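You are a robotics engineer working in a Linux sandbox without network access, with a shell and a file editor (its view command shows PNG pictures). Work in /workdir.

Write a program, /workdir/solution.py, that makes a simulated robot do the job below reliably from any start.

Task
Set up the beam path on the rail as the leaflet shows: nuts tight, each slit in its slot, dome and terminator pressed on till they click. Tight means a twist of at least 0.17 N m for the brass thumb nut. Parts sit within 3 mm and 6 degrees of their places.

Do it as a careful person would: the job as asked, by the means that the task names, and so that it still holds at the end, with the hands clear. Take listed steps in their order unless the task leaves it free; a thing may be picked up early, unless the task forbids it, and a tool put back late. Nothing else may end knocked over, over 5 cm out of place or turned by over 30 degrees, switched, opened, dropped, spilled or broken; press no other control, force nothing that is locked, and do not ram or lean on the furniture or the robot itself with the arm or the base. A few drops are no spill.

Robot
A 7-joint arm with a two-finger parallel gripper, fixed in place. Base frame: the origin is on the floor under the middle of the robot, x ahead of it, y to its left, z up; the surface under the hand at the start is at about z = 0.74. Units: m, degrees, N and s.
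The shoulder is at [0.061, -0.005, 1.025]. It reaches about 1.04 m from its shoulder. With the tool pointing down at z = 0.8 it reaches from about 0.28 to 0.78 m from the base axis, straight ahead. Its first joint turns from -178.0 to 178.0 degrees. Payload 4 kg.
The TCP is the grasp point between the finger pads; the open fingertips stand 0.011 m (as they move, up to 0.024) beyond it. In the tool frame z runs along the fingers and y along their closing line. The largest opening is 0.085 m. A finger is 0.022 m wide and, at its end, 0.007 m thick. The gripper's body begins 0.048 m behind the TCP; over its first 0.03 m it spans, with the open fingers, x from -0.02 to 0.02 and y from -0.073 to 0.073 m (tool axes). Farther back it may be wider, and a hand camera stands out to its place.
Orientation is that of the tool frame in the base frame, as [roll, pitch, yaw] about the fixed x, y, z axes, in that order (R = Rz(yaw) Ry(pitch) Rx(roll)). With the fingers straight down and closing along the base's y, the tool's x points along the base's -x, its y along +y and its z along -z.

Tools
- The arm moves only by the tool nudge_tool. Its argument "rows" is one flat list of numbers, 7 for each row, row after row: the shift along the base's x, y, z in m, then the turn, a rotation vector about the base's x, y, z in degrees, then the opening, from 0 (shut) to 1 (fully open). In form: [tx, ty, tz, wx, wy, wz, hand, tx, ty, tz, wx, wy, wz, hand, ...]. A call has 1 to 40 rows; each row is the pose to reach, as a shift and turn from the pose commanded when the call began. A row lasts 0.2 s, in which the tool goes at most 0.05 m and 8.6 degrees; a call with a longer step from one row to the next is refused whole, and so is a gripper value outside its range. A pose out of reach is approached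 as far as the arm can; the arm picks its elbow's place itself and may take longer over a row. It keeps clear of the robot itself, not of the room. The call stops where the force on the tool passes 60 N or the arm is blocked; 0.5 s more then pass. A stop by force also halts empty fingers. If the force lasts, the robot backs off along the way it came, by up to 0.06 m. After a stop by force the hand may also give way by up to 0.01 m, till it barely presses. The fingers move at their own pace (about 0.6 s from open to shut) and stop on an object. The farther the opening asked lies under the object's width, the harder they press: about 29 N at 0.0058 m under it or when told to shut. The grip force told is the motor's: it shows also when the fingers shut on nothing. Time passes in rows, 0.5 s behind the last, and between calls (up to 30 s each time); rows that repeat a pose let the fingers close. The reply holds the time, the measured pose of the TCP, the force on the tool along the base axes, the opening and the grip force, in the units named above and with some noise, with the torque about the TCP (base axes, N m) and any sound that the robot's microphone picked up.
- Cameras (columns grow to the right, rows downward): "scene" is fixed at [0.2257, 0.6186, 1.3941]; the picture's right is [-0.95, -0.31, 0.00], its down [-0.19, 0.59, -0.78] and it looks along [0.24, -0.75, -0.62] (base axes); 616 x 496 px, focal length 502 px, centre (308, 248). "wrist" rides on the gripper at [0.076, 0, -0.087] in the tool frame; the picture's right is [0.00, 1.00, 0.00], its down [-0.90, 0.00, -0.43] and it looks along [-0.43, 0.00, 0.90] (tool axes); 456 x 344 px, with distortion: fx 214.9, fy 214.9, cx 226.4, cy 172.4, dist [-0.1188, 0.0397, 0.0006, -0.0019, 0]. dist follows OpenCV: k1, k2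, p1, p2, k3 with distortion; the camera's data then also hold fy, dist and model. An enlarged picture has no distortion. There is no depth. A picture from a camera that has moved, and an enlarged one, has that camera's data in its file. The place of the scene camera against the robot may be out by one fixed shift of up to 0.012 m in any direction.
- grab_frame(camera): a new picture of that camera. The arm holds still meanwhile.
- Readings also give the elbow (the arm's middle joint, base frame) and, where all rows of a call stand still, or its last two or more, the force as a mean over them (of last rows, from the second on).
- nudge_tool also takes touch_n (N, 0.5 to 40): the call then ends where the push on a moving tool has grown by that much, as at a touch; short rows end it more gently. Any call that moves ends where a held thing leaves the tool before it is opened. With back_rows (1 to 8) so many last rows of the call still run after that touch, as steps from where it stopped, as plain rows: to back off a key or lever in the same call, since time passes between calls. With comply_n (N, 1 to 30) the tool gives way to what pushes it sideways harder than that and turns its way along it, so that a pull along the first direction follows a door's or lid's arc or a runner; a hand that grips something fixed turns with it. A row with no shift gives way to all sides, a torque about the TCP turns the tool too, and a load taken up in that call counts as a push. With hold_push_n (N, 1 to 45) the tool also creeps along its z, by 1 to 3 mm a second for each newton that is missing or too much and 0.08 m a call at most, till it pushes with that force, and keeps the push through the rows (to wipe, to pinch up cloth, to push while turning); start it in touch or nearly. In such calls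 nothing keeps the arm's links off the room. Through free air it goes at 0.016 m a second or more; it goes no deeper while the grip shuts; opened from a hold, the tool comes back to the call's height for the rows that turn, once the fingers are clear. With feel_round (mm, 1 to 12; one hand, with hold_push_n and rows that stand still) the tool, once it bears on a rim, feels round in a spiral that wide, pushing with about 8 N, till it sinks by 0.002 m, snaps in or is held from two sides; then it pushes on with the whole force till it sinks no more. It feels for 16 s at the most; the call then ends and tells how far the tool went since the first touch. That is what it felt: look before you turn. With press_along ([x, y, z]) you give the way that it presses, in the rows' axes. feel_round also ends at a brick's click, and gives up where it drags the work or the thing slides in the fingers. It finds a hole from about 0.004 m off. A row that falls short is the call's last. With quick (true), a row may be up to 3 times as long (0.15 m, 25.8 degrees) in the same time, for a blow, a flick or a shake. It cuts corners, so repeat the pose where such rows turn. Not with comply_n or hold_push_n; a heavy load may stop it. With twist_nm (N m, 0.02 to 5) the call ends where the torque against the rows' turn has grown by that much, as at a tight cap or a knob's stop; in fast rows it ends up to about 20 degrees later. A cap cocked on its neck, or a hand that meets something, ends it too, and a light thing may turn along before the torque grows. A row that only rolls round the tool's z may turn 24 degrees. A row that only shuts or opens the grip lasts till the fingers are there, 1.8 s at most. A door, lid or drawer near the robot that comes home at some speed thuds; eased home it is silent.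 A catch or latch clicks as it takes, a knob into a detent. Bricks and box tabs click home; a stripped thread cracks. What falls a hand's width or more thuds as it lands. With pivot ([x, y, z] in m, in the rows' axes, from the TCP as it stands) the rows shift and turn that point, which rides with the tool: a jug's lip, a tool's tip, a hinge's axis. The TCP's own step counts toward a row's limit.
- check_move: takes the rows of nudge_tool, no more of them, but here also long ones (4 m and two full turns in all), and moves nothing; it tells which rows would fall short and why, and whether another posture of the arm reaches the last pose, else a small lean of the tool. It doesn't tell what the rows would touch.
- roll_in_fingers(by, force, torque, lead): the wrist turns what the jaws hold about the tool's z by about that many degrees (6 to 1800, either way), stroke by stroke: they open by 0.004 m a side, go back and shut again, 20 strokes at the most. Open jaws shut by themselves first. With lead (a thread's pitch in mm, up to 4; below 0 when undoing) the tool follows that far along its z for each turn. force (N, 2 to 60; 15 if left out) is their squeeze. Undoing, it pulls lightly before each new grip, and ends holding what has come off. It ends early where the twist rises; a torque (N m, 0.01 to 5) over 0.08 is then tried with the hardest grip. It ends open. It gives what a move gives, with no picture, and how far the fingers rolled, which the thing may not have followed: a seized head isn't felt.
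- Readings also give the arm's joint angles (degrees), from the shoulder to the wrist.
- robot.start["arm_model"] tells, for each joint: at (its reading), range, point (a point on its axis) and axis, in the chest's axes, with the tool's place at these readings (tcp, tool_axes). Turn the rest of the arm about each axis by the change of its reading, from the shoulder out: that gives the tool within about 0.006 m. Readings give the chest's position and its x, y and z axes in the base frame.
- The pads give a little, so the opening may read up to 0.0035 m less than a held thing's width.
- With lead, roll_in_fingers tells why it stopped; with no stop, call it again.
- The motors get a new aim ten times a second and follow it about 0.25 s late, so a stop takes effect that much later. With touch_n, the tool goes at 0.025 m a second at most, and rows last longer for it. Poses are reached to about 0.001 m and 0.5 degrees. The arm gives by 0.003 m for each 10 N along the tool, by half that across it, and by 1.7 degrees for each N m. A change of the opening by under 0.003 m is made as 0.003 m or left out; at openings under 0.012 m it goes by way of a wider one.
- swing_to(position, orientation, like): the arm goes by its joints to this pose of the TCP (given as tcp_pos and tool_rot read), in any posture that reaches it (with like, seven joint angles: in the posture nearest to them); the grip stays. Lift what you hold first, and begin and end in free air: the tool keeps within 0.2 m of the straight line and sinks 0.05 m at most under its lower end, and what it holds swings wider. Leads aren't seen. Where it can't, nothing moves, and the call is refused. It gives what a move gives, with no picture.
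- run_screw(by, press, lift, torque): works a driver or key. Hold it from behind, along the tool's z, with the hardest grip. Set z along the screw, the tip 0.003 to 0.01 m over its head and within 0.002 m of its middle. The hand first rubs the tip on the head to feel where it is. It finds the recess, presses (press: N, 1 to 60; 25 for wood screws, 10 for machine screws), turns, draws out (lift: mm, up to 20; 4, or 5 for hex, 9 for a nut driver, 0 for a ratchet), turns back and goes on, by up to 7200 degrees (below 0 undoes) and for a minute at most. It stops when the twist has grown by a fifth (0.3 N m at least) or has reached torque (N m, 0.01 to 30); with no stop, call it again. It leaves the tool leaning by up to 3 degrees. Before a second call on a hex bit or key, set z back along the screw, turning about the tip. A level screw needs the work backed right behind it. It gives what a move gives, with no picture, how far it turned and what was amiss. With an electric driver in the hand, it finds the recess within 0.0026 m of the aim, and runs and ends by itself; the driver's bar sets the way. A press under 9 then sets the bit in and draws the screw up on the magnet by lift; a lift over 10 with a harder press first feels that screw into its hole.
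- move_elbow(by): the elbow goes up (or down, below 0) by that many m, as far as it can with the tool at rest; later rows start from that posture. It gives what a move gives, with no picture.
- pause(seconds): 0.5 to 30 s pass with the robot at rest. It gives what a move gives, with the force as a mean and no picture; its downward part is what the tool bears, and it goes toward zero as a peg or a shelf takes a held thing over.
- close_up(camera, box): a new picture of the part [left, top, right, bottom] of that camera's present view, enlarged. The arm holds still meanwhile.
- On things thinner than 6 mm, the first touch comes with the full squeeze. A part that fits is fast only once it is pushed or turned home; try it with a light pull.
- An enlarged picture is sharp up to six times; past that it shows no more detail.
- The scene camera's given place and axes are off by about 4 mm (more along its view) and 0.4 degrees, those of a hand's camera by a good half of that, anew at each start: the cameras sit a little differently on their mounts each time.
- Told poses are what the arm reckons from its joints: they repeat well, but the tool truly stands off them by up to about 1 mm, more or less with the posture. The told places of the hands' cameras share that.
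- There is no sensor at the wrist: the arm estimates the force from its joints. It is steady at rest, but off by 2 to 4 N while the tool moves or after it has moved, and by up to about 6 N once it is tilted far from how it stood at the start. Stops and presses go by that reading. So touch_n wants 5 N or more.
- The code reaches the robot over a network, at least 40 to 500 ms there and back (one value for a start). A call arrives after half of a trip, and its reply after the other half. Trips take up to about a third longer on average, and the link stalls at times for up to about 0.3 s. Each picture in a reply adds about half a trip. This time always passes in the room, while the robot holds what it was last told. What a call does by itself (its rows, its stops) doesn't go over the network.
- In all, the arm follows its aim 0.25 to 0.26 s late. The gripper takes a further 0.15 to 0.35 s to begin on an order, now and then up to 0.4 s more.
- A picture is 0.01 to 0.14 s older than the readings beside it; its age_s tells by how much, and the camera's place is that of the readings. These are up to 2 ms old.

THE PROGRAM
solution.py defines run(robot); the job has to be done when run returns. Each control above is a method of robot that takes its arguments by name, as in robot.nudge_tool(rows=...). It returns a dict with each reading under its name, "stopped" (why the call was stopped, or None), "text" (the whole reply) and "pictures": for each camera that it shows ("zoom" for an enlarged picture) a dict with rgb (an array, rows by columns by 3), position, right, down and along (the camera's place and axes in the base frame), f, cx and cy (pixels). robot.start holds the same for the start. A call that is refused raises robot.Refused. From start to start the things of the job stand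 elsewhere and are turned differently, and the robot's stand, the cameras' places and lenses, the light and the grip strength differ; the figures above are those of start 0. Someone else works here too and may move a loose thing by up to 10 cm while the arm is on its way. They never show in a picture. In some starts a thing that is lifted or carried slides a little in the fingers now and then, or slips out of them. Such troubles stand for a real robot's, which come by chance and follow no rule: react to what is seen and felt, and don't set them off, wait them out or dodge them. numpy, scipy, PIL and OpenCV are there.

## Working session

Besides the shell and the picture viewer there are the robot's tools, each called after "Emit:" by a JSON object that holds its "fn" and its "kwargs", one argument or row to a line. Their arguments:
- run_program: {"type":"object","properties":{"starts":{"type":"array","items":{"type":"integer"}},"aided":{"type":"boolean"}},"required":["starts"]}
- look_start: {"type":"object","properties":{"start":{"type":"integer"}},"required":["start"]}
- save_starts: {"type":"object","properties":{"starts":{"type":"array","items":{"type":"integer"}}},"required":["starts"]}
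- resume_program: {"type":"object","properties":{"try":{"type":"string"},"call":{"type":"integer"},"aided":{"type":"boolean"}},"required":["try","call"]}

Start 0 reads:
clock: 0.0
tcp_pos: [0.4741, -0.1397, 0.9987]
tool_rot: [-180.0, 0.0, 180.0]
force: [0.0, 0.0, 0.0]
moment: [0.0, 0.0, 0.0]
grip_width: 0.085
grasp_force: 0.0
joint angles: [10.8, 23.0, 42.7, 92.1, -16.2, 71.4, -145.2]
elbow: [0.2268, 0.025, 1.41]
chest position: [0.0001, -0.0, 1.0247]
chest axes: [[1.0, 0.0004, 0.0], [-0.0004, 1.0, 0.0], [0.0, 0.0, 1.0]]
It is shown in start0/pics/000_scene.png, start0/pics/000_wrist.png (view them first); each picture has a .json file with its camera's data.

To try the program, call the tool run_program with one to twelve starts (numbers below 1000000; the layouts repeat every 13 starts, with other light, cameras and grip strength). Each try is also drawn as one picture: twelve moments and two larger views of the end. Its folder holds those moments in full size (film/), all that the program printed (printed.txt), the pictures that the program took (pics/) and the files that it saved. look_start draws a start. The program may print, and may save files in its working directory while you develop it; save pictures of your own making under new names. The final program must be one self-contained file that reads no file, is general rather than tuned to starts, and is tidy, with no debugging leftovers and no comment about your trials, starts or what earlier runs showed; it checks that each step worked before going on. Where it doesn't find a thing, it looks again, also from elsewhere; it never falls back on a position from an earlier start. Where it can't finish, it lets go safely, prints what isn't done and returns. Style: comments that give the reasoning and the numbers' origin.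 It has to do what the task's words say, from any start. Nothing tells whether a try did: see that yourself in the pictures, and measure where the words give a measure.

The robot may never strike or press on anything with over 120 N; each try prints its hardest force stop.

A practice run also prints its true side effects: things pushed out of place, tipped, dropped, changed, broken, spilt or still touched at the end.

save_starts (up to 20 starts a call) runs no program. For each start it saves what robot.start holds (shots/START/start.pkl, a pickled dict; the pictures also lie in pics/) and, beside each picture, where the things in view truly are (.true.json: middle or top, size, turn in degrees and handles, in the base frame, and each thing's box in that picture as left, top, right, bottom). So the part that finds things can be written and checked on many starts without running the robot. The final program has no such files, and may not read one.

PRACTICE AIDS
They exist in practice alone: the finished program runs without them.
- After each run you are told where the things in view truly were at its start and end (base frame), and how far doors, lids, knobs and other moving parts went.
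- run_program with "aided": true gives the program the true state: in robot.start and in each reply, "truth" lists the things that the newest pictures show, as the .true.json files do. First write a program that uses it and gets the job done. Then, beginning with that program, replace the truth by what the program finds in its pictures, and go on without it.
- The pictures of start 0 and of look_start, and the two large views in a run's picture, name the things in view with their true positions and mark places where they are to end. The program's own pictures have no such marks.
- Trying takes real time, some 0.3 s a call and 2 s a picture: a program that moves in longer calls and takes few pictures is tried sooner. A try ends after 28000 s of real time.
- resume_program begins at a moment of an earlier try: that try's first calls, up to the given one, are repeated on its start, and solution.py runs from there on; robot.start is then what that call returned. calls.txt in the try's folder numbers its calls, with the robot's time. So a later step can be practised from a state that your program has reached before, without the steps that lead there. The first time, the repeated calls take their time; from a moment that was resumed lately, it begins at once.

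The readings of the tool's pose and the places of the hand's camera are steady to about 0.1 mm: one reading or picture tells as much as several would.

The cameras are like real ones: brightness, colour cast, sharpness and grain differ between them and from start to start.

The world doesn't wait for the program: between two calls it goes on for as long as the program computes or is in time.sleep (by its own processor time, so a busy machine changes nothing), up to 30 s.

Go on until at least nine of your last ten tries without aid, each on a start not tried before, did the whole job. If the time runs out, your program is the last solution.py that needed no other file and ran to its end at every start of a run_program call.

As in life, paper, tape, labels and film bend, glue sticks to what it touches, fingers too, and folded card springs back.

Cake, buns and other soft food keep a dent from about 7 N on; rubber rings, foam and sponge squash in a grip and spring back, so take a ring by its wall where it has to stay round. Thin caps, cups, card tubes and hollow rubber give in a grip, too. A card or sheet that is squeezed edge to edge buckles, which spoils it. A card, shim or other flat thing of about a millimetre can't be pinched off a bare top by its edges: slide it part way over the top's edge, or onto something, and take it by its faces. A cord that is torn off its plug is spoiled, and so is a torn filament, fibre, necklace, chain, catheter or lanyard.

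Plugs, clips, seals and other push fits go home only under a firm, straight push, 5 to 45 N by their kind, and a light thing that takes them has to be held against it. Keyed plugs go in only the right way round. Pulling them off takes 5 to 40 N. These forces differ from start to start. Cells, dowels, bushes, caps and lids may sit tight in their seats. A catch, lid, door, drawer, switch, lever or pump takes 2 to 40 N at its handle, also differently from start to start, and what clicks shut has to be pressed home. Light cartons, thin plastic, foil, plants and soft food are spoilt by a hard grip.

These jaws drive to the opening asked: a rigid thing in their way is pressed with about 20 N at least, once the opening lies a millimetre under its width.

```bash
cd /workdir; ls -laR . | head -50; cat start0/pics/*.json
```

```text
.:
total 16
drwxr-xr-x  4 agent agent 4096 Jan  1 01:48 .
drwxr-xr-x 22 root  root  4096 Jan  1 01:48 ..
drwxr-xr-x  2 agent agent 4096 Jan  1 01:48 pics
drwxr-xr-x  3 agent agent 4096 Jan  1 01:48 start0

./pics:
total 8
drwxr-xr-x 2 agent agent 4096 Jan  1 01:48 .
drwxr-xr-x 4 agent agent 4096 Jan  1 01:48 ..

./start0:
total 12
drwxr-xr-x 3 agent agent 4096 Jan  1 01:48 .
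drwxr-xr-x 4 agent agent 4096 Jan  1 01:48 ..
drwxr-xr-x 2 agent agent 4096 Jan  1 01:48 pics

./start0/pics:
total 736
drwxr-xr-x 2 agent agent   4096 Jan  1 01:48 .
drwxr-xr-x 3 agent agent   4096 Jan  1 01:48 ..
-rw-r--r-- 1 agent agent    199 Jan  1  1970 000_scene.json
-rw-r--r-- 1 agent agent 480398 Jan  1  1970 000_scene.png
-rw-r--r-- 1 agent agent    276 Jan  1  1970 000_wrist.json
-rw-r--r-- 1 agent agent 252761 Jan  1  1970 000_wrist.png
{"position": [0.2257, 0.6186, 1.3941], "right": [-0.9513, -0.3083, 0.0], "down": [-0.1913, 0.5905, -0.7841], "along": [0.2417, -0.7459, -0.6207], "f": 501.6, "cx": 308.0, "cy": 248.0, "age_s": 0.034}{"position": [0.3986, -0.1394, 1.0857], "right": [0.0006, 1.0, -0.0016], "down": [0.9034, 0.0002, 0.4287], "along": [0.4287, -0.0018, -0.9034], "f": 214.9, "cx": 226.4, "cy": 172.4, "fy": 214.9, "dist": [-0.1188, 0.0397, 0.0006, -0.0019, 0], "model": "radial", "age_s": 0.038}
```

View /workdir/start0/pics/000_scene.png

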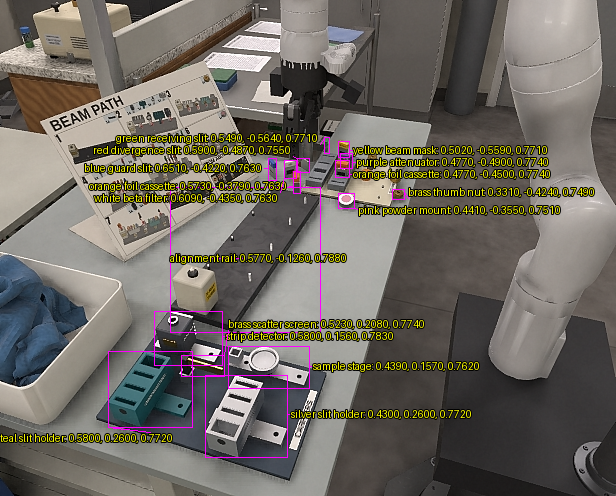

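View /workdir/start0/pics/000_wrist.png

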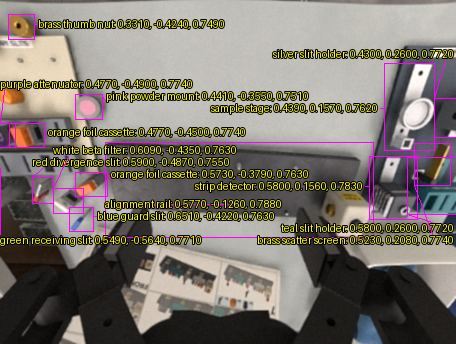

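Emit:
{"fn": "save_starts", "kwargs": {
  "starts": [0,1,2,3,4,5,6,7,8,9,10,11,12]
}}

```text
shots/0: start.pkl, pics/000_scene.true.json, pics/000_wrist.true.json
shots/1: start.pkl, pics/000_scene.true.json, pics/000_wrist.true.json
shots/2: start.pkl, pics/000_scene.true.json, pics/000_wrist.true.json
shots/3: start.pkl, pics/000_scene.true.json, pics/000_wrist.true.json
shots/4: start.pkl, pics/000_scene.true.json, pics/000_wrist.true.json
shots/5: start.pkl, pics/000_scene.true.json, pics/000_wrist.true.json
shots/6: start.pkl, pics/000_scene.true.json, pics/000_wrist.true.json
shots/7: start.pkl, pics/000_scene.true.json, pics/000_wrist.true.json
shots/8: start.pkl, pics/000_scene.true.json, pics/000_wrist.true.json
shots/9: start.pkl, pics/000_scene.true.json, pics/000_wrist.true.json
shots/10: start.pkl, pics/000_scene.true.json, pics/000_wrist.true.json
shots/11: start.pkl, pics/000_scene.true.json, pics/000_wrist.true.json
shots/12: start.pkl, pics/000_scene.true.json, pics/000_wrist.true.json
```

```bash
cd /workdir; ls -R shots | head -40; cat shots/0/pics/*scene*.true.json; nproc; free -g; python -V; python -c "import cv2,scipy,numpy;print(cv2.__version__,scipy.__version__,numpy.__version__)"; pip list 2>/dev/null
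```

```text
shots:
0
1
10
11
12
2
3
4
5
6
7
8
9

shots/0:
pics
start.pkl

shots/0/pics:
000_scene.json
000_scene.png
000_scene.true.json
000_wrist.json
000_wrist.png
000_wrist.true.json

shots/1:
pics
start.pkl

shots/1/pics:
000_scene.json
000_scene.png
000_scene.true.json
000_wrist.json
000_wrist.png
000_wrist.true.json

shots/10:
{"time_s": 0.0, "things": [{"name": "alignment rail", "centre": [0.577, -0.126, 0.788], "size": [0.435, 0.125, 0.097], "yaw": -94.0, "tilt": 0, "foot_top_z": [0.74, 0.837], "box": [170, 187, 320, 332]}, {"name": "silver slit holder", "centre": [0.43, 0.26, 0.772], "size": [0.096, 0.11, 0.048], "yaw": -90.0, "tilt": 0, "foot_top_z": [0.748, 0.796], "box": [205, 375, 287, 457]}, {"name": "sample stage", "centre": [0.439, 0.157, 0.762], "size": [0.047, 0.128, 0.029], "yaw": -90.0, "tilt": 0, "foot_top_z": [0.748, 0.777], "box": [228, 346, 309, 388]}, {"name": "teal slit holder", "centre": [0.58, 0.26, 0.772], "size": [0.096, 0.11, 0.048], "yaw": -90.0, "tilt": 0, "foot_top_z": [0.748, 0.796], "box": [108, 351, 192, 427]}, {"name": "strip detector", "centre": [0.58, 0.156, 0.783], "size": [0.046, 0.11, 0.07], "yaw": -90.0, "tilt": 0, "foot_top_z": [0.748, 0.818], "box": [154, 311, 222, 365]}, {"name": "brass scatter screen", "centre": [0.523, 0.208, 0.774], "size": [0.01, 0.067, 0.05], "yaw": -90.0, "tilt": 2, "foot_top_z": [0.748, 0.8], "box": [181, 355, 224, 376]}, {"name": "orange foil cassette", "centre": [0.573, -0.379, 0.763], "size": [0.016, 0.03, 0.046], "yaw": 19.0, "tilt": 0, "foot_top_z": [0.74, 0.786], "box": [293, 171, 300, 193]}, {"name": "red divergence slit", "centre": [0.59, -0.487, 0.755], "size": [0.009, 0.03, 0.046], "yaw": -125.0, "tilt": 90, "foot_top_z": [0.74, 0.77], "box": [297, 158, 309, 172]}, {"name": "yellow beam mask",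 "centre": [0.502, -0.559, 0.771], "size": [0.009, 0.03, 0.046], "yaw": -111.0, "tilt": 0, "foot_top_z": [0.748, 0.794], "box": [338, 141, 349, 157]}, {"name": "blue guard slit", "centre": [0.651, -0.422, 0.763], "size": [0.009, 0.03, 0.046], "yaw": -134.0, "tilt": 0, "foot_top_z": [0.74, 0.786], "box": [268, 158, 276, 180]}, {"name": "green receiving slit", "centre": [0.549, -0.564, 0.771], "size": [0.009, 0.03, 0.046], "yaw": -172.0, "tilt": 0, "foot_top_z": [0.748, 0.794], "box": [324, 137, 329, 153]}, {"name": "white beta filter", "centre": [0.609, -0.435, 0.763], "size": [0.009, 0.03, 0.046], "yaw": 134.0, "tilt": 0, "foot_top_z": [0.74, 0.786], "box": [284, 160, 296, 178]}, {"name": "purple attenuator", "centre": [0.477, -0.49, 0.774], "size": [0.009, 0.03, 0.046], "yaw": -90.0, "tilt": 0, "foot_top_z": [0.751, 0.797], "box": [340, 153, 352, 168]}, {"name": "orange foil cassette", "centre": [0.477, -0.45, 0.774], "size": [0.016, 0.03, 0.046], "yaw": -90.0, "tilt": 0, "foot_top_z": [0.751, 0.797], "box": [335, 160, 349, 177]}, {"name": "pink powder mount", "centre": [0.441, -0.355, 0.751], "size": [0.036, 0.035, 0.014], "yaw": -71.0, "tilt": 15, "foot_top_z": [0.738, 0.764], "box": [338, 193, 354, 208]}, {"name": "brass thumb nut", "centre": [0.331, -0.424, 0.749], "size": [0.025, 0.025, 0.015], "yaw": -72.0, "tilt": 11, "foot_top_z": [0.738, 0.759], "box": [392, 189, 404, 199]}]}2
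               total        used        free      shared  buff/cache   available
Mem:               3           0           3           0           0           3
Swap:              0           0           0
Python 3.13.15
4.12.0 1.16.1 2.3.5
```

```bash
cd /workdir; python - <<'E'
import json,pickle
for s in range(13):
    t=json.load(open(f'shots/{s}/pics/000_scene.true.json'))
    w=json.load(open(f'shots/{s}/pics/000_wrist.true.json'))
    print('---',s)
    seen=set()
    for th in t['things']+w['things']:
        k=(th['name'],tuple(th['centre']))
        if k in seen: continue
        seen.add(k)
        print(' ',th['name'].ljust(24),th['centre'],th['size'],th['yaw'],th['tilt'],th['foot_top_z'],{k:v for k,v in th.items() if k not in('name','centre','size','yaw','tilt','foot_top_z','box')})
d=pickle.load(open('shots/0/start.pkl','rb'))
for k,v in d.items():
    if k!='pictures': print(k,v)
print({k:{a:b for a,b in v.items() if a!='rgb'} for k,v in d['pictures'].items()})
E
```

```text
--- 0
  alignment rail           [0.577, -0.126, 0.788] [0.435, 0.125, 0.097] -94.0 0 [0.74, 0.837] {}
  silver slit holder       [0.43, 0.26, 0.772] [0.096, 0.11, 0.048] -90.0 0 [0.748, 0.796] {}
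  sample stage             [0.439, 0.157, 0.762] [0.047, 0.128, 0.029] -90.0 0 [0.748, 0.777] {}
  teal slit holder         [0.58, 0.26, 0.772] [0.096, 0.11, 0.048] -90.0 0 [0.748, 0.796] {}
  strip detector           [0.58, 0.156, 0.783] [0.046, 0.11, 0.07] -90.0 0 [0.748, 0.818] {}
  brass scatter screen     [0.523, 0.208, 0.774] [0.01, 0.067, 0.05] -90.0 2 [0.748, 0.8] {}
  orange foil cassette     [0.573, -0.379, 0.763] [0.016, 0.03, 0.046] 19.0 0 [0.74, 0.786] {}
  red divergence slit      [0.59, -0.487, 0.755] [0.009, 0.03, 0.046] -125.0 90 [0.74, 0.77] {}
  yellow beam mask         [0.502, -0.559, 0.771] [0.009, 0.03, 0.046] -111.0 0 [0.748, 0.794] {}
  blue guard slit          [0.651, -0.422, 0.763] [0.009, 0.03, 0.046] -134.0 0 [0.74, 0.786] {}
  green receiving slit     [0.549, -0.564, 0.771] [0.009, 0.03, 0.046] -172.0 0 [0.748, 0.794] {}
  white beta filter        [0.609, -0.435, 0.763] [0.009, 0.03, 0.046] 134.0 0 [0.74, 0.786] {}
  purple attenuator        [0.477, -0.49, 0.774] [0.009, 0.03, 0.046] -90.0 0 [0.751, 0.797] {}
  orange foil cassette     [0.477, -0.45, 0.774] [0.016, 0.03, 0.046] -90.0 0 [0.751, 0.797] {}
  pink powder mount        [0.441, -0.355, 0.751] [0.036, 0.035, 0.014] -71.0 15 [0.738, 0.764] {}
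  brass thumb nut          [0.331, -0.424, 0.749] [0.025, 0.025, 0.015] -72.0 11 [0.738, 0.759] {}
--- 1
  alignment rail           [0.457, 0.513, 0.788] [0.435, 0.125, 0.097] -41.0 0 [0.74, 0.837] {}
  silver slit holder       [0.085, 0.665, 0.772] [0.096, 0.11, 0.048] -45.0 0 [0.748, 0.796] {}
  sample stage             [0.164, 0.598, 0.762] [0.047, 0.128, 0.029] -45.0 0 [0.748, 0.777] {}
  teal slit holder         [0.187, 0.811, 0.772] [0.096, 0.11, 0.048] -142.0 0 [0.748, 0.796] {}
  strip detector           [0.264, 0.697, 0.783] [0.046, 0.11, 0.07] -45.0 0 [0.748, 0.818] {}
  brass scatter screen     [0.187, 0.694, 0.774] [0.01, 0.067, 0.05] -45.0 2 [0.748, 0.8] {}
  orange foil cassette     [0.675, 0.306, 0.748] [0.016, 0.03, 0.046] 107.0 90 [0.74, 0.756] {}
  red divergence slit      [0.743, 0.264, 0.763] [0.009, 0.03, 0.046] -10.0 0 [0.74, 0.786] {}
  yellow beam mask         [0.655, 0.117, 0.771] [0.009, 0.03, 0.046] -157.0 0 [0.748, 0.794] {}
  blue guard slit          [0.564, 0.245, 0.771] [0.009, 0.03, 0.046] -154.0 0 [0.748, 0.794] {}
  green receiving slit     [0.748, 0.113, 0.744] [0.009, 0.03, 0.046] 70.0 85 [0.737, 0.75] {}
  white beta filter        [0.702, 0.231, 0.76] [0.009, 0.03, 0.046] 45.0 33 [0.738, 0.782] {}
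  purple attenuator        [0.648, 0.168, 0.774] [0.009, 0.03, 0.046] -45.0 0 [0.751, 0.797] {}
  orange foil cassette     [0.707, 0.299, 0.763] [0.016, 0.03, 0.046] -42.0 0 [0.74, 0.786] {}
  pink powder mount        [0.486, 0.253, 0.747] [0.036, 0.035, 0.014] -72.0 0 [0.74, 0.754] {}
  brass thumb nut          [0.481, 0.182, 0.749] [0.025, 0.025, 0.015] 78.0 11 [0.738, 0.76] {}
--- 2
  alignment rail           [0.504, -0.11, 0.788] [0.435, 0.125, 0.097] -92.0 0 [0.74, 0.837] {}
  silver slit holder       [0.382, 0.267, 0.772] [0.096, 0.11, 0.048] -86.0 0 [0.748, 0.796] {}
  sample stage             [0.399, 0.165, 0.762] [0.047, 0.128, 0.029] -86.0 0 [0.748, 0.777] {}
  teal slit holder         [0.532, 0.279, 0.772] [0.096, 0.11, 0.048] -86.0 0 [0.748, 0.796] {}
  strip detector           [0.539, 0.175, 0.783] [0.046, 0.11, 0.07] -86.0 0 [0.748, 0.818] {}
  brass scatter screen     [0.479, 0.222, 0.774] [0.01, 0.067, 0.05] -86.0 2 [0.748, 0.8] {}
  orange foil cassette     [0.603, -0.416, 0.763] [0.016, 0.03, 0.046] -80.0 0 [0.74, 0.786] {}
  red divergence slit      [0.562, -0.469, 0.763] [0.009, 0.03, 0.046] 86.0 0 [0.74, 0.786] {}
  yellow beam mask         [0.283, -0.357, 0.763] [0.009, 0.03, 0.046] 117.0 0 [0.74, 0.786] {}
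  blue guard slit          [0.504, -0.374, 0.771] [0.009, 0.03, 0.046] 35.0 0 [0.748, 0.794] {}
  green receiving slit     [0.383, -0.565, 0.771] [0.009, 0.03, 0.046] -66.0 0 [0.748, 0.794] {}
  white beta filter        [0.549, -0.496, 0.763] [0.009, 0.03, 0.046] 78.0 0 [0.74, 0.786] {}
  purple attenuator        [0.538, -0.432, 0.763] [0.009, 0.03, 0.046] 161.0 0 [0.74, 0.786] {}
  orange foil cassette     [0.427, -0.45, 0.774] [0.016, 0.03, 0.046] -90.0 0 [0.751, 0.797] {}
  pink powder mount        [0.376, -0.387, 0.755] [0.036, 0.035, 0.014] 165.0 0 [0.748, 0.762] {}
  brass thumb nut          [0.293, -0.394, 0.755] [0.025, 0.025, 0.015] -85.0 0 [0.748, 0.763] {}
--- 3
  alignment rail           [0.56, -0.165, 0.788] [0.435, 0.125, 0.097] -88.0 0 [0.74, 0.837] {}
  silver slit holder       [0.445, 0.219, 0.772] [0.096, 0.11, 0.048] -93.0 0 [0.748, 0.796] {}
  sample stage             [0.448, 0.116, 0.762] [0.047, 0.128, 0.029] -93.0 0 [0.748, 0.777] {}
  teal slit holder         [0.595, 0.21, 0.772] [0.096, 0.11, 0.048] -93.0 0 [0.748, 0.796] {}
  strip detector           [0.588, 0.106, 0.783] [0.046, 0.11, 0.07] -93.0 0 [0.748, 0.818] {}
  brass scatter screen     [0.534, 0.162, 0.774] [0.01, 0.067, 0.05] -93.0 2 [0.748, 0.8] {}
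  orange foil cassette     [0.533, -0.5, 0.774] [0.016, 0.03, 0.046] -90.0 0 [0.751, 0.797] {}
  red divergence slit      [0.641, -0.467, 0.763] [0.009, 0.03, 0.046] -22.0 0 [0.74, 0.786] {}
  yellow beam mask         [0.326, -0.503, 0.763] [0.009, 0.03, 0.046] -170.0 0 [0.74, 0.786] {}
  blue guard slit          [0.625, -0.519, 0.763] [0.009, 0.03, 0.046] -164.0 0 [0.74, 0.786] {}
  green receiving slit     [0.37, -0.407, 0.763] [0.009, 0.03, 0.046] -71.0 0 [0.74, 0.786] {}
  white beta filter        [0.526, -0.401, 0.758] [0.009, 0.03, 0.046] 92.0 69 [0.745, 0.771] {}
  purple attenuator        [0.477, -0.54, 0.774] [0.009, 0.03, 0.046] -90.0 0 [0.751, 0.797] {}
  orange foil cassette     [0.588, -0.507, 0.763] [0.016, 0.03, 0.046] -102.0 0 [0.74, 0.786] {}
  pink powder mount        [0.45, -0.363, 0.747] [0.036, 0.035, 0.014] -122.0 0 [0.74, 0.754] {}
  brass thumb nut          [0.371, -0.445, 0.755] [0.025, 0.025, 0.015] 90.0 0 [0.748, 0.763] {}
--- 4
  alignment rail           [0.598, -0.056, 0.788] [0.435, 0.125, 0.097] -91.0 0 [0.74, 0.837] {}
  silver slit holder       [0.497, 0.316, 0.772] [0.096, 0.11, 0.048] -91.0 0 [0.748, 0.796] {}
  sample stage             [0.505, 0.213, 0.762] [0.047, 0.128, 0.029] -91.0 0 [0.748, 0.777] {}
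  teal slit holder         [0.647, 0.314, 0.772] [0.096, 0.11, 0.048] -91.0 0 [0.748, 0.796] {}
  strip detector           [0.646, 0.21, 0.783] [0.046, 0.11, 0.07] -91.0 0 [0.748, 0.818] {}
  brass scatter screen     [0.589, 0.263, 0.774] [0.01, 0.067, 0.05] -91.0 2 [0.748, 0.8] {}
  orange foil cassette     [0.583, -0.4, 0.774] [0.016, 0.03, 0.046] -90.0 0 [0.751, 0.797] {}
  red divergence slit      [0.628, -0.364, 0.763] [0.009, 0.03, 0.046] -124.0 0 [0.74, 0.786] {}
  yellow beam mask         [0.516, -0.514, 0.771] [0.009, 0.03, 0.046] -149.0 0 [0.748, 0.794] {}
  blue guard slit          [0.684, -0.37, 0.763] [0.009, 0.03, 0.046] -53.0 0 [0.74, 0.786] {}
  green receiving slit     [0.487, -0.558, 0.755] [0.009, 0.03, 0.046] 34.0 90 [0.74, 0.77] {}
  white beta filter        [0.658, -0.443, 0.763] [0.009, 0.03, 0.046] 164.0 0 [0.74, 0.786] {}
  purple attenuator        [0.527, -0.44, 0.774] [0.009, 0.03, 0.046] -90.0 0 [0.751, 0.797] {}
  orange foil cassette     [0.602, -0.298, 0.755] [0.016, 0.03, 0.046] -91.0 71 [0.74, 0.77] {}
  pink powder mount        [0.49, -0.189, 0.747] [0.036, 0.035, 0.014] 69.0 0 [0.74, 0.754] {}
  brass thumb nut          [0.385, -0.322, 0.751] [0.025, 0.025, 0.015] -168.0 55 [0.734, 0.768] {}
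--- 5
  alignment rail           [0.533, -0.197, 0.788] [0.435, 0.125, 0.097] 146.0 0 [0.74, 0.837] {}
  silver slit holder       [0.431, 0.207, 0.772] [0.096, 0.11, 0.048] -88.0 0 [0.748, 0.796] {}
  sample stage             [0.475, 0.063, 0.761] [0.047, 0.128, 0.029] 168.0 6 [0.74, 0.782] {}
  teal slit holder         [0.581, 0.213, 0.772] [0.096, 0.11, 0.048] -88.0 0 [0.748, 0.796] {}
  strip detector           [0.585, 0.109, 0.783] [0.046, 0.11, 0.07] -88.0 0 [0.748, 0.818] {}
  brass scatter screen     [0.526, 0.159, 0.774] [0.01, 0.067, 0.05] -88.0 2 [0.748, 0.8] {}
  orange foil cassette     [0.527, -0.425, 0.771] [0.016, 0.03, 0.046] 72.0 0 [0.748, 0.794] {}
  red divergence slit      [0.586, -0.463, 0.763] [0.009, 0.03, 0.046] -18.0 0 [0.74, 0.786] {}
  yellow beam mask         [0.487, -0.632, 0.763] [0.009, 0.03, 0.046] -67.0 0 [0.74, 0.786] {}
  blue guard slit          [0.483, -0.423, 0.771] [0.009, 0.03, 0.046] 117.0 0 [0.748, 0.794] {}
  green receiving slit     [0.477, -0.58, 0.774] [0.009, 0.03, 0.046] -90.0 0 [0.751, 0.797] {}
  white beta filter        [0.622, -0.528, 0.763] [0.009, 0.03, 0.046] -106.0 0 [0.74, 0.786] {}
  purple attenuator        [0.477, -0.54, 0.774] [0.009, 0.03, 0.046] -90.0 0 [0.751, 0.797] {}
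  orange foil cassette     [0.477, -0.5, 0.774] [0.016, 0.03, 0.046] -90.0 0 [0.751, 0.797] {}
  pink powder mount        [0.42, -0.465, 0.755] [0.036, 0.035, 0.014] -90.0 0 [0.748, 0.762] {}
  brass thumb nut          [0.424, -0.629, 0.749] [0.025, 0.025, 0.015] -141.0 11 [0.738, 0.76] {}
--- 6
  alignment rail           [0.554, -0.159, 0.788] [0.435, 0.125, 0.097] -88.0 0 [0.74, 0.837] {}
  silver slit holder       [0.43, 0.21, 0.772] [0.096, 0.11, 0.048] -90.0 0 [0.748, 0.796] {}
  sample stage             [0.439, -0.03, 0.754] [0.047, 0.128, 0.029] -3.0 0 [0.74, 0.769] {}
  teal slit holder         [0.58, 0.21, 0.772] [0.096, 0.11, 0.048] -90.0 0 [0.748, 0.796] {}
  strip detector           [0.58, 0.106, 0.783] [0.046, 0.11, 0.07] -90.0 0 [0.748, 0.818] {}
  brass scatter screen     [0.523, 0.158, 0.774] [0.01, 0.067, 0.05] -90.0 2 [0.748, 0.8] {}
  orange foil cassette     [0.61, -0.475, 0.763] [0.016, 0.03, 0.046] -19.0 0 [0.74, 0.786] {}
  red divergence slit      [0.533, -0.54, 0.774] [0.009, 0.03, 0.046] -90.0 0 [0.751, 0.797] {}
  yellow beam mask         [0.396, -0.555, 0.771] [0.009, 0.03, 0.046] 155.0 0 [0.748, 0.794] {}
  blue guard slit          [0.533, -0.46, 0.774] [0.009, 0.03, 0.046] -90.0 0 [0.751, 0.797] {}
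  green receiving slit     [0.543, -0.603, 0.771] [0.009, 0.03, 0.046] 89.0 0 [0.748, 0.794] {}
  white beta filter        [0.619, -0.524, 0.763] [0.009, 0.03, 0.046] -154.0 0 [0.74, 0.786] {}
  purple attenuator        [0.479, -0.375, 0.744] [0.009, 0.03, 0.046] -79.0 85 [0.737, 0.75] {}
  orange foil cassette     [0.582, -0.541, 0.763] [0.016, 0.03, 0.046] -17.0 0 [0.74, 0.786] {}
  pink powder mount        [0.42, -0.465, 0.755] [0.036, 0.035, 0.014] -90.0 0 [0.748, 0.762] {}
  brass thumb nut          [0.342, -0.427, 0.755] [0.025, 0.025, 0.015] -76.0 0 [0.748, 0.763] {}
--- 7
  alignment rail           [0.449, 0.438, 0.788] [0.435, 0.125, 0.097] -41.0 0 [0.74, 0.837] {}
  silver slit holder       [0.077, 0.606, 0.772] [0.096, 0.11, 0.048] -47.0 0 [0.748, 0.796] {}
  sample stage             [0.153, 0.537, 0.762] [0.047, 0.128, 0.029] -47.0 0 [0.748, 0.777] {}
  teal slit holder         [0.187, 0.708, 0.772] [0.096, 0.11, 0.048] -47.0 0 [0.748, 0.796] {}
  strip detector           [0.257, 0.632, 0.783] [0.046, 0.11, 0.07] -47.0 0 [0.748, 0.818] {}
  brass scatter screen     [0.18, 0.631, 0.774] [0.01, 0.067, 0.05] -47.0 2 [0.748, 0.8] {}
  orange foil cassette     [0.548, 0.198, 0.755] [0.016, 0.03, 0.046] -136.0 90 [0.74, 0.77] {}
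  red divergence slit      [0.733, 0.231, 0.763] [0.009, 0.03, 0.046] -52.0 0 [0.74, 0.786] {}
  yellow beam mask         [0.763, 0.056, 0.744] [0.009, 0.03, 0.046] -48.0 85 [0.737, 0.75] {}
  blue guard slit          [0.631, 0.193, 0.774] [0.009, 0.03, 0.046] -45.0 0 [0.751, 0.797] {}
  green receiving slit     [0.589, -0.022, 0.771] [0.009, 0.03, 0.046] -52.0 0 [0.748, 0.794] {}
  white beta filter        [0.685, 0.228, 0.763] [0.009, 0.03, 0.046] 157.0 0 [0.74, 0.786] {}
  purple attenuator        [0.624, 0.119, 0.773] [0.009, 0.03, 0.046] 122.0 23 [0.75, 0.796] {}
  orange foil cassette     [0.722, 0.275, 0.763] [0.016, 0.03, 0.046] 106.0 0 [0.74, 0.786] {}
  pink powder mount        [0.555, 0.11, 0.755] [0.036, 0.035, 0.014] -45.0 0 [0.748, 0.762] {}
  brass thumb nut          [0.502, 0.132, 0.749] [0.025, 0.025, 0.015] 85.0 12 [0.738, 0.76] {}
--- 8
  alignment rail           [0.677, -0.108, 0.788] [0.435, 0.125, 0.097] -89.0 0 [0.74, 0.837] {}
  silver slit holder       [0.524, 0.276, 0.772] [0.096, 0.11, 0.048] -90.0 0 [0.748, 0.796] {}
  sample stage             [0.533, 0.173, 0.762] [0.047, 0.128, 0.029] -90.0 0 [0.748, 0.777] {}
  teal slit holder         [0.674, 0.275, 0.772] [0.096, 0.11, 0.048] -90.0 0 [0.748, 0.796] {}
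  strip detector           [0.674, 0.171, 0.783] [0.046, 0.11, 0.07] -90.0 0 [0.748, 0.818] {}
  brass scatter screen     [0.617, 0.224, 0.774] [0.01, 0.067, 0.05] -90.0 2 [0.748, 0.8] {}
  orange foil cassette     [0.579, -0.337, 0.755] [0.016, 0.03, 0.046] 156.0 90 [0.74, 0.77] {}
  red divergence slit      [0.638, -0.372, 0.771] [0.009, 0.03, 0.046] 87.0 0 [0.748, 0.794] {}
  yellow beam mask         [0.496, -0.527, 0.771] [0.009, 0.03, 0.046] -100.0 0 [0.748, 0.794] {}
  blue guard slit          [0.743, -0.442, 0.763] [0.009, 0.03, 0.046] 71.0 0 [0.74, 0.786] {}
  green receiving slit     [0.591, -0.601, 0.744] [0.009, 0.03, 0.046] -90.0 85 [0.737, 0.75] {}
  white beta filter        [0.709, -0.45, 0.763] [0.009, 0.03, 0.046] 179.0 0 [0.74, 0.786] {}
  purple attenuator        [0.672, -0.498, 0.763] [0.009, 0.03, 0.046] 167.0 0 [0.74, 0.786] {}
  orange foil cassette     [0.577, -0.45, 0.774] [0.016, 0.03, 0.046] -90.0 0 [0.751, 0.797] {}
  pink powder mount        [0.52, -0.415, 0.755] [0.036, 0.035, 0.014] -90.0 0 [0.748, 0.762] {}
  brass thumb nut          [0.454, -0.378, 0.755] [0.025, 0.025, 0.015] 90.0 0 [0.748, 0.763] {}
--- 9
  alignment rail           [0.54, -0.17, 0.788] [0.435, 0.125, 0.097] -90.0 0 [0.74, 0.837] {}
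  silver slit holder       [0.45, 0.221, 0.772] [0.096, 0.11, 0.048] -93.0 0 [0.748, 0.796] {}
  sample stage             [0.453, 0.118, 0.762] [0.047, 0.128, 0.029] -93.0 0 [0.748, 0.777] {}
  teal slit holder         [0.599, 0.213, 0.772] [0.096, 0.11, 0.048] -93.0 0 [0.748, 0.796] {}
  strip detector           [0.594, 0.109, 0.783] [0.046, 0.11, 0.07] -93.0 0 [0.748, 0.818] {}
  brass scatter screen     [0.539, 0.164, 0.774] [0.01, 0.067, 0.05] -93.0 2 [0.748, 0.8] {}
  orange foil cassette     [0.591, -0.524, 0.763] [0.016, 0.03, 0.046] -5.0 0 [0.74, 0.786] {}
  red divergence slit      [0.555, -0.475, 0.77] [0.009, 0.03, 0.046] 0.0 15 [0.747, 0.794] {}
  yellow beam mask         [0.533, -0.58, 0.774] [0.009, 0.03, 0.046] -90.0 0 [0.751, 0.797] {}
  blue guard slit          [0.521, -0.405, 0.766] [0.009, 0.03, 0.046] -180.0 52 [0.74, 0.792] {}
  green receiving slit     [0.367, -0.488, 0.771] [0.009, 0.03, 0.046] -8.0 0 [0.748, 0.794] {}
  white beta filter        [0.623, -0.482, 0.763] [0.009, 0.03, 0.046] -99.0 0 [0.74, 0.786] {}
  purple attenuator        [0.566, -0.414, 0.763] [0.009, 0.03, 0.046] 83.0 0 [0.74, 0.786] {}
  orange foil cassette     [0.477, -0.5, 0.774] [0.016, 0.03, 0.046] -90.0 0 [0.751, 0.797] {}
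  pink powder mount        [0.359, -0.271, 0.747] [0.036, 0.035, 0.014] 127.0 0 [0.74, 0.754] {}
  brass thumb nut          [0.332, -0.468, 0.749] [0.025, 0.025, 0.015] -137.0 12 [0.738, 0.76] {}
--- 10
  alignment rail           [0.504, -0.112, 0.788] [0.435, 0.125, 0.097] -92.0 0 [0.74, 0.837] {}
  silver slit holder       [0.394, 0.271, 0.772] [0.096, 0.11, 0.048] -93.0 0 [0.748, 0.796] {}
  sample stage             [0.398, 0.168, 0.762] [0.047, 0.128, 0.029] -93.0 0 [0.748, 0.777] {}
  teal slit holder         [0.544, 0.264, 0.772] [0.096, 0.11, 0.048] -93.0 0 [0.748, 0.796] {}
  strip detector           [0.539, 0.16, 0.783] [0.046, 0.11, 0.07] -93.0 0 [0.748, 0.818] {}
  brass scatter screen     [0.484, 0.215, 0.774] [0.01, 0.067, 0.05] -93.0 2 [0.748, 0.8] {}
  orange foil cassette     [0.501, -0.348, 0.763] [0.016, 0.03, 0.046] 88.0 74 [0.748, 0.778] {}
  red divergence slit      [0.536, -0.403, 0.763] [0.009, 0.03, 0.046] -84.0 0 [0.74, 0.786] {}
  yellow beam mask         [0.451, -0.567, 0.771] [0.009, 0.03, 0.046] -11.0 0 [0.748, 0.794] {}
  blue guard slit          [0.577, -0.492, 0.763] [0.009, 0.03, 0.046] -68.0 0 [0.74, 0.786] {}
  green receiving slit     [0.329, -0.328, 0.744] [0.009, 0.03, 0.046] 114.0 85 [0.737, 0.75] {}
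  white beta filter        [0.525, -0.488, 0.763] [0.009, 0.03, 0.046] 24.0 0 [0.74, 0.786] {}
  purple attenuator        [0.58, -0.418, 0.763] [0.009, 0.03, 0.046] -171.0 0 [0.74, 0.786] {}
  orange foil cassette     [0.427, -0.45, 0.774] [0.016, 0.03, 0.046] -90.0 0 [0.751, 0.797] {}
  pink powder mount        [0.382, -0.398, 0.755] [0.036, 0.035, 0.014] -1.0 0 [0.748, 0.762] {}
  brass thumb nut          [0.277, -0.487, 0.747] [0.025, 0.025, 0.015] 69.0 0 [0.74, 0.755] {}
--- 11
  alignment rail           [0.521, -0.165, 0.788] [0.435, 0.125, 0.097] -95.0 0 [0.74, 0.837] {}
  silver slit holder       [0.399, 0.229, 0.772] [0.096, 0.11, 0.048] -90.0 0 [0.748, 0.796] {}
  sample stage             [0.408, 0.126, 0.762] [0.047, 0.128, 0.029] -90.0 0 [0.748, 0.777] {}
  teal slit holder         [0.549, 0.229, 0.772] [0.096, 0.11, 0.048] -90.0 0 [0.748, 0.796] {}
  strip detector           [0.549, 0.125, 0.783] [0.046, 0.11, 0.07] -90.0 0 [0.748, 0.818] {}
  brass scatter screen     [0.492, 0.177, 0.774] [0.01, 0.067, 0.05] -90.0 2 [0.748, 0.8] {}
  orange foil cassette     [0.557, -0.46, 0.763] [0.016, 0.03, 0.046] 146.0 0 [0.74, 0.786] {}
  red divergence slit      [0.483, -0.54, 0.774] [0.009, 0.03, 0.046] -90.0 0 [0.751, 0.797] {}
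  yellow beam mask         [0.455, -0.604, 0.77] [0.009, 0.03, 0.046] -152.0 21 [0.747, 0.793] {}
  blue guard slit          [0.483, -0.46, 0.774] [0.009, 0.03, 0.046] -90.0 0 [0.751, 0.797] {}
  green receiving slit     [0.387, -0.615, 0.771] [0.009, 0.03, 0.046] 27.0 0 [0.748, 0.794] {}
  white beta filter        [0.558, -0.529, 0.763] [0.009, 0.03, 0.046] 146.0 0 [0.74, 0.786] {}
  purple attenuator        [0.428, -0.435, 0.771] [0.009, 0.03, 0.046] -88.0 0 [0.748, 0.794] {}
  orange foil cassette     [0.52, -0.526, 0.763] [0.016, 0.03, 0.046] 176.0 0 [0.74, 0.786] {}
  pink powder mount        [0.391, -0.356, 0.747] [0.036, 0.035, 0.014] -95.0 0 [0.74, 0.754] {}
  brass thumb nut          [0.302, -0.411, 0.749] [0.025, 0.025, 0.015] 0.0 11 [0.739, 0.759] {}
--- 12
  alignment rail           [0.429, -0.159, 0.788] [0.435, 0.125, 0.097] -86.0 0 [0.74, 0.837] {}
  silver slit holder       [0.338, 0.215, 0.772] [0.096, 0.11, 0.048] -91.0 0 [0.748, 0.796] {}
  sample stage             [0.345, 0.112, 0.762] [0.047, 0.128, 0.029] -91.0 0 [0.748, 0.777] {}
  teal slit holder         [0.488, 0.213, 0.772] [0.096, 0.11, 0.048] -91.0 0 [0.748, 0.796] {}
  strip detector           [0.486, 0.109, 0.783] [0.046, 0.11, 0.07] -91.0 0 [0.748, 0.818] {}
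  brass scatter screen     [0.43, 0.162, 0.774] [0.01, 0.067, 0.05] -91.0 2 [0.748, 0.8] {}
  orange foil cassette     [0.497, -0.484, 0.748] [0.016, 0.03, 0.046] 173.0 90 [0.74, 0.756] {}
  red divergence slit      [0.509, -0.43, 0.744] [0.009, 0.03, 0.046] -45.0 85 [0.737, 0.75] {}
  yellow beam mask         [0.336, -0.616, 0.771] [0.009, 0.03, 0.046] 12.0 0 [0.748, 0.794] {}
  blue guard slit          [0.521, -0.551, 0.763] [0.009, 0.03, 0.046] 63.0 0 [0.74, 0.786] {}
  green receiving slit     [0.402, -0.614, 0.771] [0.009, 0.03, 0.046] -37.0 0 [0.748, 0.794] {}
  white beta filter        [0.405, -0.521, 0.771] [0.009, 0.03, 0.046] 174.0 0 [0.748, 0.794] {}
  purple attenuator        [0.537, -0.488, 0.744] [0.009, 0.03, 0.046] -91.0 85 [0.737, 0.75] {}
  orange foil cassette     [0.483, -0.457, 0.763] [0.016, 0.03, 0.046] -80.0 0 [0.74, 0.786] {}
  pink powder mount        [0.324, -0.444, 0.755] [0.036, 0.035, 0.014] 15.0 0 [0.748, 0.762] {}
  brass thumb nut          [0.271, -0.445, 0.755] [0.025, 0.025, 0.015] 90.0 0 [0.748, 0.763] {}
stopped None
text clock: 0.0
tcp_pos: [0.4741, -0.1397, 0.9987]
tool_rot: [-180.0, 0.0, 180.0]
force: [0.0, 0.0, 0.0]
moment: [0.0, 0.0, 0.0]
grip_width: 0.085
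grasp_force: 0.0
joint angles: [10.8, 23.0, 42.7, 92.1, -16.2, 71.4, -145.2]
elbow: [0.2268, 0.025, 1.41]
chest position: [0.0001, -0.0, 1.0247]
chest axes: [[1.0, 0.0004, 0.0], [-0.0004, 1.0, 0.0], [0.0, 0.0, 1.0]]
clock 0.0
tcp_pos [0.4741, -0.1397, 0.9987]
tool_rot [-180.0, 0.0, 180.0]
force [0.0, 0.0, 0.0]
moment [0.0, 0.0, 0.0]
grip_width 0.085
grasp_force 0.0
joint angles [10.8, 23.0, 42.7, 92.1, -16.2, 71.4, -145.2]
elbow [0.2268, 0.025, 1.41]
chest position [0.0001, -0.0, 1.0247]
chest axes [[1.0, 0.0004, 0.0], [-0.0004, 1.0, 0.0], [0.0, 0.0, 1.0]]
arm_model {'at': [10.84, 23.0, 42.71, 92.07, -16.22, 71.37, -145.18], 'range': [[-175.0, 175.0], [-126.0, 126.0], [-175.0, 175.0], [2.0, 145.0], [-175.0, 175.0], [-117.0, 117.0], [-175.0, 175.0]], 'point': [[0.06, 0.0, -0.1284], [0.061, -0.0053, 0.0], [0.1429, 0.0039, 0.1937], [0.2267, 0.0247, 0.3856], [0.3918, -0.0827, 0.3172], [0.4742, -0.1399, 0.2833], [0.4742, -0.1398, 0.1159]], 'axis': [[0.0, 0.0, 1.0], [-0.188, 0.9822, 0.0], [-0.3837, -0.0735, -0.9205], [0.475, 0.8391, -0.265], [-0.7776, 0.5412, 0.3201], [0.5712, 0.8208, -0.0003], [0.0008, -0.0001, 1.0]], 'slides': [False, False, False, False, False, False, False], 'tcp': [0.4741, -0.1397, -0.0262], 'tool_axes': [[-1.0, 0.0002, 0.0008], [0.0002, 1.0, 0.0001], [-0.0008, 0.0001, -1.0]]}
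{'scene': {'position': array([0.2257, 0.6186, 1.3941]), 'right': array([-0.9513, -0.3083,  0.    ]), 'down': array([-0.1913,  0.5905, -0.7841]), 'along': array([ 0.2417, -0.7459, -0.6207]), 'f': 501.6, 'cx': 308.0, 'cy': 248.0, 'age_s': 0.034}, 'wrist': {'position': array([ 0.3986, -0.1394,  1.0857]), 'right': array([ 6.0e-04,  1.0e+00, -1.6e-03]), 'down': array([9.034e-01, 2.000e-04, 4.287e-01]), 'along': array([ 0.4287, -0.0018, -0.9034]), 'f': 214.9, 'cx': 226.4, 'cy': 172.4, 'fy': 214.9, 'dist': array([-0.1188,  0.0397,  0.0006, -0.0019,  0.    ]), 'model': 'radial', 'age_s': 0.038}}
```

View /workdir/shots/0/pics/000_scene.png

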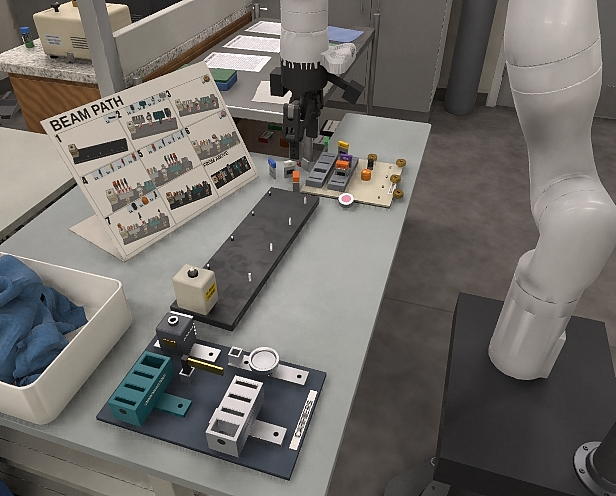

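```bash
cd /workdir; cat > solution.py <<'E'
import numpy as np
def run(robot):
    for box in ([40,55,270,265],[45,100,145,180],[110,80,210,160],[160,60,260,140],[65,150,165,230],[130,125,230,205],[170,110,270,190],[90,190,190,270],[250,125,410,225],[260,125,345,200],[330,130,415,215],[160,180,330,335],[90,300,330,480],[145,300,245,385],[220,330,320,410],[100,340,200,430],[195,365,305,465],[160,255,240,325]):
        r=robot.close_up(camera='scene',box=box)
        print(r['text'])
    print({k:(v if k!='rgb' else v.shape) for k,v in r['pictures']['zoom'].items()})
    r=robot.close_up(camera='wrist',box=[100,220,330,340])
    print({k:(v if k!='rgb' else v.shape) for k,v in r['pictures']['zoom'].items()})
    print(robot.start.get('truth'))
E
```

```text
(no output)
```

Emit:
{"fn": "run_program", "kwargs": {
  "starts": [0],
  "aided": true
}}

```text
start 0: the program ran to its end; ended at 2 s after 19 calls; force stops 0; side effects: none; picture: runs/002_start0/film.png
truly, at the start (base frame, m): alignment rail middle [0.577, -0.126, 0.788], turned -94.0 degrees; silver slit holder middle [0.43, 0.26, 0.772], turned -90.0 degrees; sample stage middle [0.439, 0.157, 0.762], turned -90.0 degrees; teal slit holder middle [0.58, 0.26, 0.772], turned -90.0 degrees; strip detector middle [0.58, 0.156, 0.783], turned -90.0 degrees; brass scatter screen middle [0.523, 0.208, 0.774], turned -90.0 degrees; orange foil cassette middle [0.573, -0.379, 0.763], turned 19.0 degrees; red divergence slit middle [0.59, -0.487, 0.755], turned -125.0 degrees; yellow beam mask middle [0.502, -0.559, 0.771], turned -111.0 degrees; blue guard slit middle [0.651, -0.422, 0.763], turned -134.0 degrees; green receiving slit middle [0.549, -0.564, 0.771], turned -172.0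 degrees; white beta filter middle [0.609, -0.435, 0.763], turned 134.0 degrees; purple attenuator middle [0.477, -0.49, 0.774], turned -90.0 degrees; orange foil cassette middle [0.477, -0.45, 0.774], turned -90.0 degrees; pink powder mount middle [0.441, -0.355, 0.751], turned -71.0 degrees; brass thumb nut middle [0.331, -0.424, 0.749], turned -72.0 degrees
truly, at the end (base frame, m): alignment rail middle [0.577, -0.126, 0.788], turned -94.0 degrees; silver slit holder middle [0.43, 0.26, 0.772], turned -90.0 degrees; sample stage middle [0.439, 0.157, 0.762], turned -90.0 degrees; teal slit holder middle [0.58, 0.26, 0.772], turned -90.0 degrees; strip detector middle [0.58, 0.156, 0.783], turned -90.0 degrees; brass scatter screen middle [0.523, 0.208, 0.774], turned -90.0 degrees; orange foil cassette middle [0.573, -0.379, 0.763], turned 19.0 degrees; red divergence slit middle [0.59, -0.487, 0.755], turned -125.0 degrees; yellow beam mask middle [0.502, -0.559, 0.771], turned -111.0 degrees; blue guard slit middle [0.651, -0.422, 0.763], turned -134.0 degrees; green receiving slit middle [0.549, -0.564, 0.771], turned -172.0 degrees; white beta filter middle [0.609, -0.435, 0.763], turned 134.0 degrees; purple attenuator middle [0.477, -0.49, 0.774], turned -90.0 degrees; orange foil cassette middle [0.477, -0.45, 0.774], turned -90.0 degrees; pink powder mount middle [0.441, -0.355, 0.751], turned -71.0 degrees; brass thumb nut middle [0.331, -0.424, 0.749], turned -72.0 degrees
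': array([ 0.4287, -0.002 , -0.9034]), 'f': 392.2, 'cx': 249.7, 'cy': -6.8, 'age_s': 0.024, 'rgb': (347, 456, 3)}
[{'name': 'alignment rail', 'centre': [0.577, -0.126, 0.788], 'size': [0.435, 0.125, 0.097], 'yaw': -94.0, 'tilt': 0, 'foot_top_z': [0.74, 0.837]}, {'name': 'silver slit holder', 'centre': [0.43, 0.26, 0.772], 'size': [0.096, 0.11, 0.048], 'yaw': -90.0, 'tilt': 0, 'foot_top_z': [0.748, 0.796]}, {'name': 'sample stage', 'centre': [0.439, 0.157, 0.762], 'size': [0.047, 0.128, 0.029], 'yaw': -90.0, 'tilt': 0, 'foot_top_z': [0.748, 0.777]}, {'name': 'teal slit holder', 'centre': [0.58, 0.26, 0.772], 'size': [0.096, 0.11, 0.048], 'yaw': -90.0, 'tilt': 0, 'foot_top_z': [0.748, 0.796]}, {'name': 'strip detector', 'centre': [0.58, 0.156, 0.783], 'size': [0.046, 0.11, 0.07], 'yaw': -90.0, 'tilt': 0, 'foot_top_z': [0.748, 0.818]}, {'name': 'brass scatter screen', 'centre': [0.523, 0.208, 0.774], 'size': [0.01, 0.067, 0.05], 'yaw': -90.0, 'tilt': 2, 'foot_top_z': [0.748, 0.8]}, {'name': 'orange foil cassette', 'centre': [0.573, -0.379, 0.763], 'size': [0.016, 0.03, 0.046], 'yaw': 19.0, 'tilt': 0, 'foot_top_z': [0.74, 0.786]}, {'name': 'red divergence slit', 'centre': [0.59, -0.487, 0.755], 'size': [0.009, 0.03, 0.046], 'yaw': -125.0, 'tilt': 90, 'foot_top_z': [0.74, 0.77]}, {'name': 'yellow beam mask', 'centre': [0.502, -0.559, 0.771], 'size': [0.009, 0.03, 0.046], 'yaw': -111.0, 'tilt': 0, 'foot_top_z': [0.748, 0.794]}, {'name': 'blue guard slit', 'centre': [0.651, -0.422, 0.763], 'size': [0.009, 0.03, 0.046], 'yaw': -134.0, 'tilt': 0, 'foot_top_z': [0.74, 0.786]}, {'name': 'green receiving slit', 'centre': [0.549, -0.564, 0.771], 'size': [0.009, 0.03, 0.046], 'yaw': -172.0, 'tilt': 0, 'foot_top_z': [0.748, 0.794]}, {'name': 'white beta filter', 'centre': [0.609, -0.435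, 0.763], 'size': [0.009, 0.03, 0.046], 'yaw': 134.0, 'tilt': 0, 'foot_top_z': [0.74, 0.786]}, {'name': 'purple attenuator', 'centre': [0.477, -0.49, 0.774], 'size': [0.009, 0.03, 0.046], 'yaw': -90.0, 'tilt': 0, 'foot_top_z': [0.751, 0.797]}, {'name': 'orange foil cassette', 'centre': [0.477, -0.45, 0.774], 'size': [0.016, 0.03, 0.046], 'yaw': -90.0, 'tilt': 0, 'foot_top_z': [0.751, 0.797]}, {'name': 'pink powder mount', 'centre': [0.441, -0.355, 0.751], 'size': [0.036, 0.035, 0.014], 'yaw': -71.0, 'tilt': 15, 'foot_top_z': [0.738, 0.764]}, {'name': 'brass thumb nut', 'centre': [0.331, -0.424, 0.749], 'size': [0.025, 0.025, 0.015], 'yaw': -72.0, 'tilt': 11, 'foot_top_z': [0.738, 0.759]}]
```

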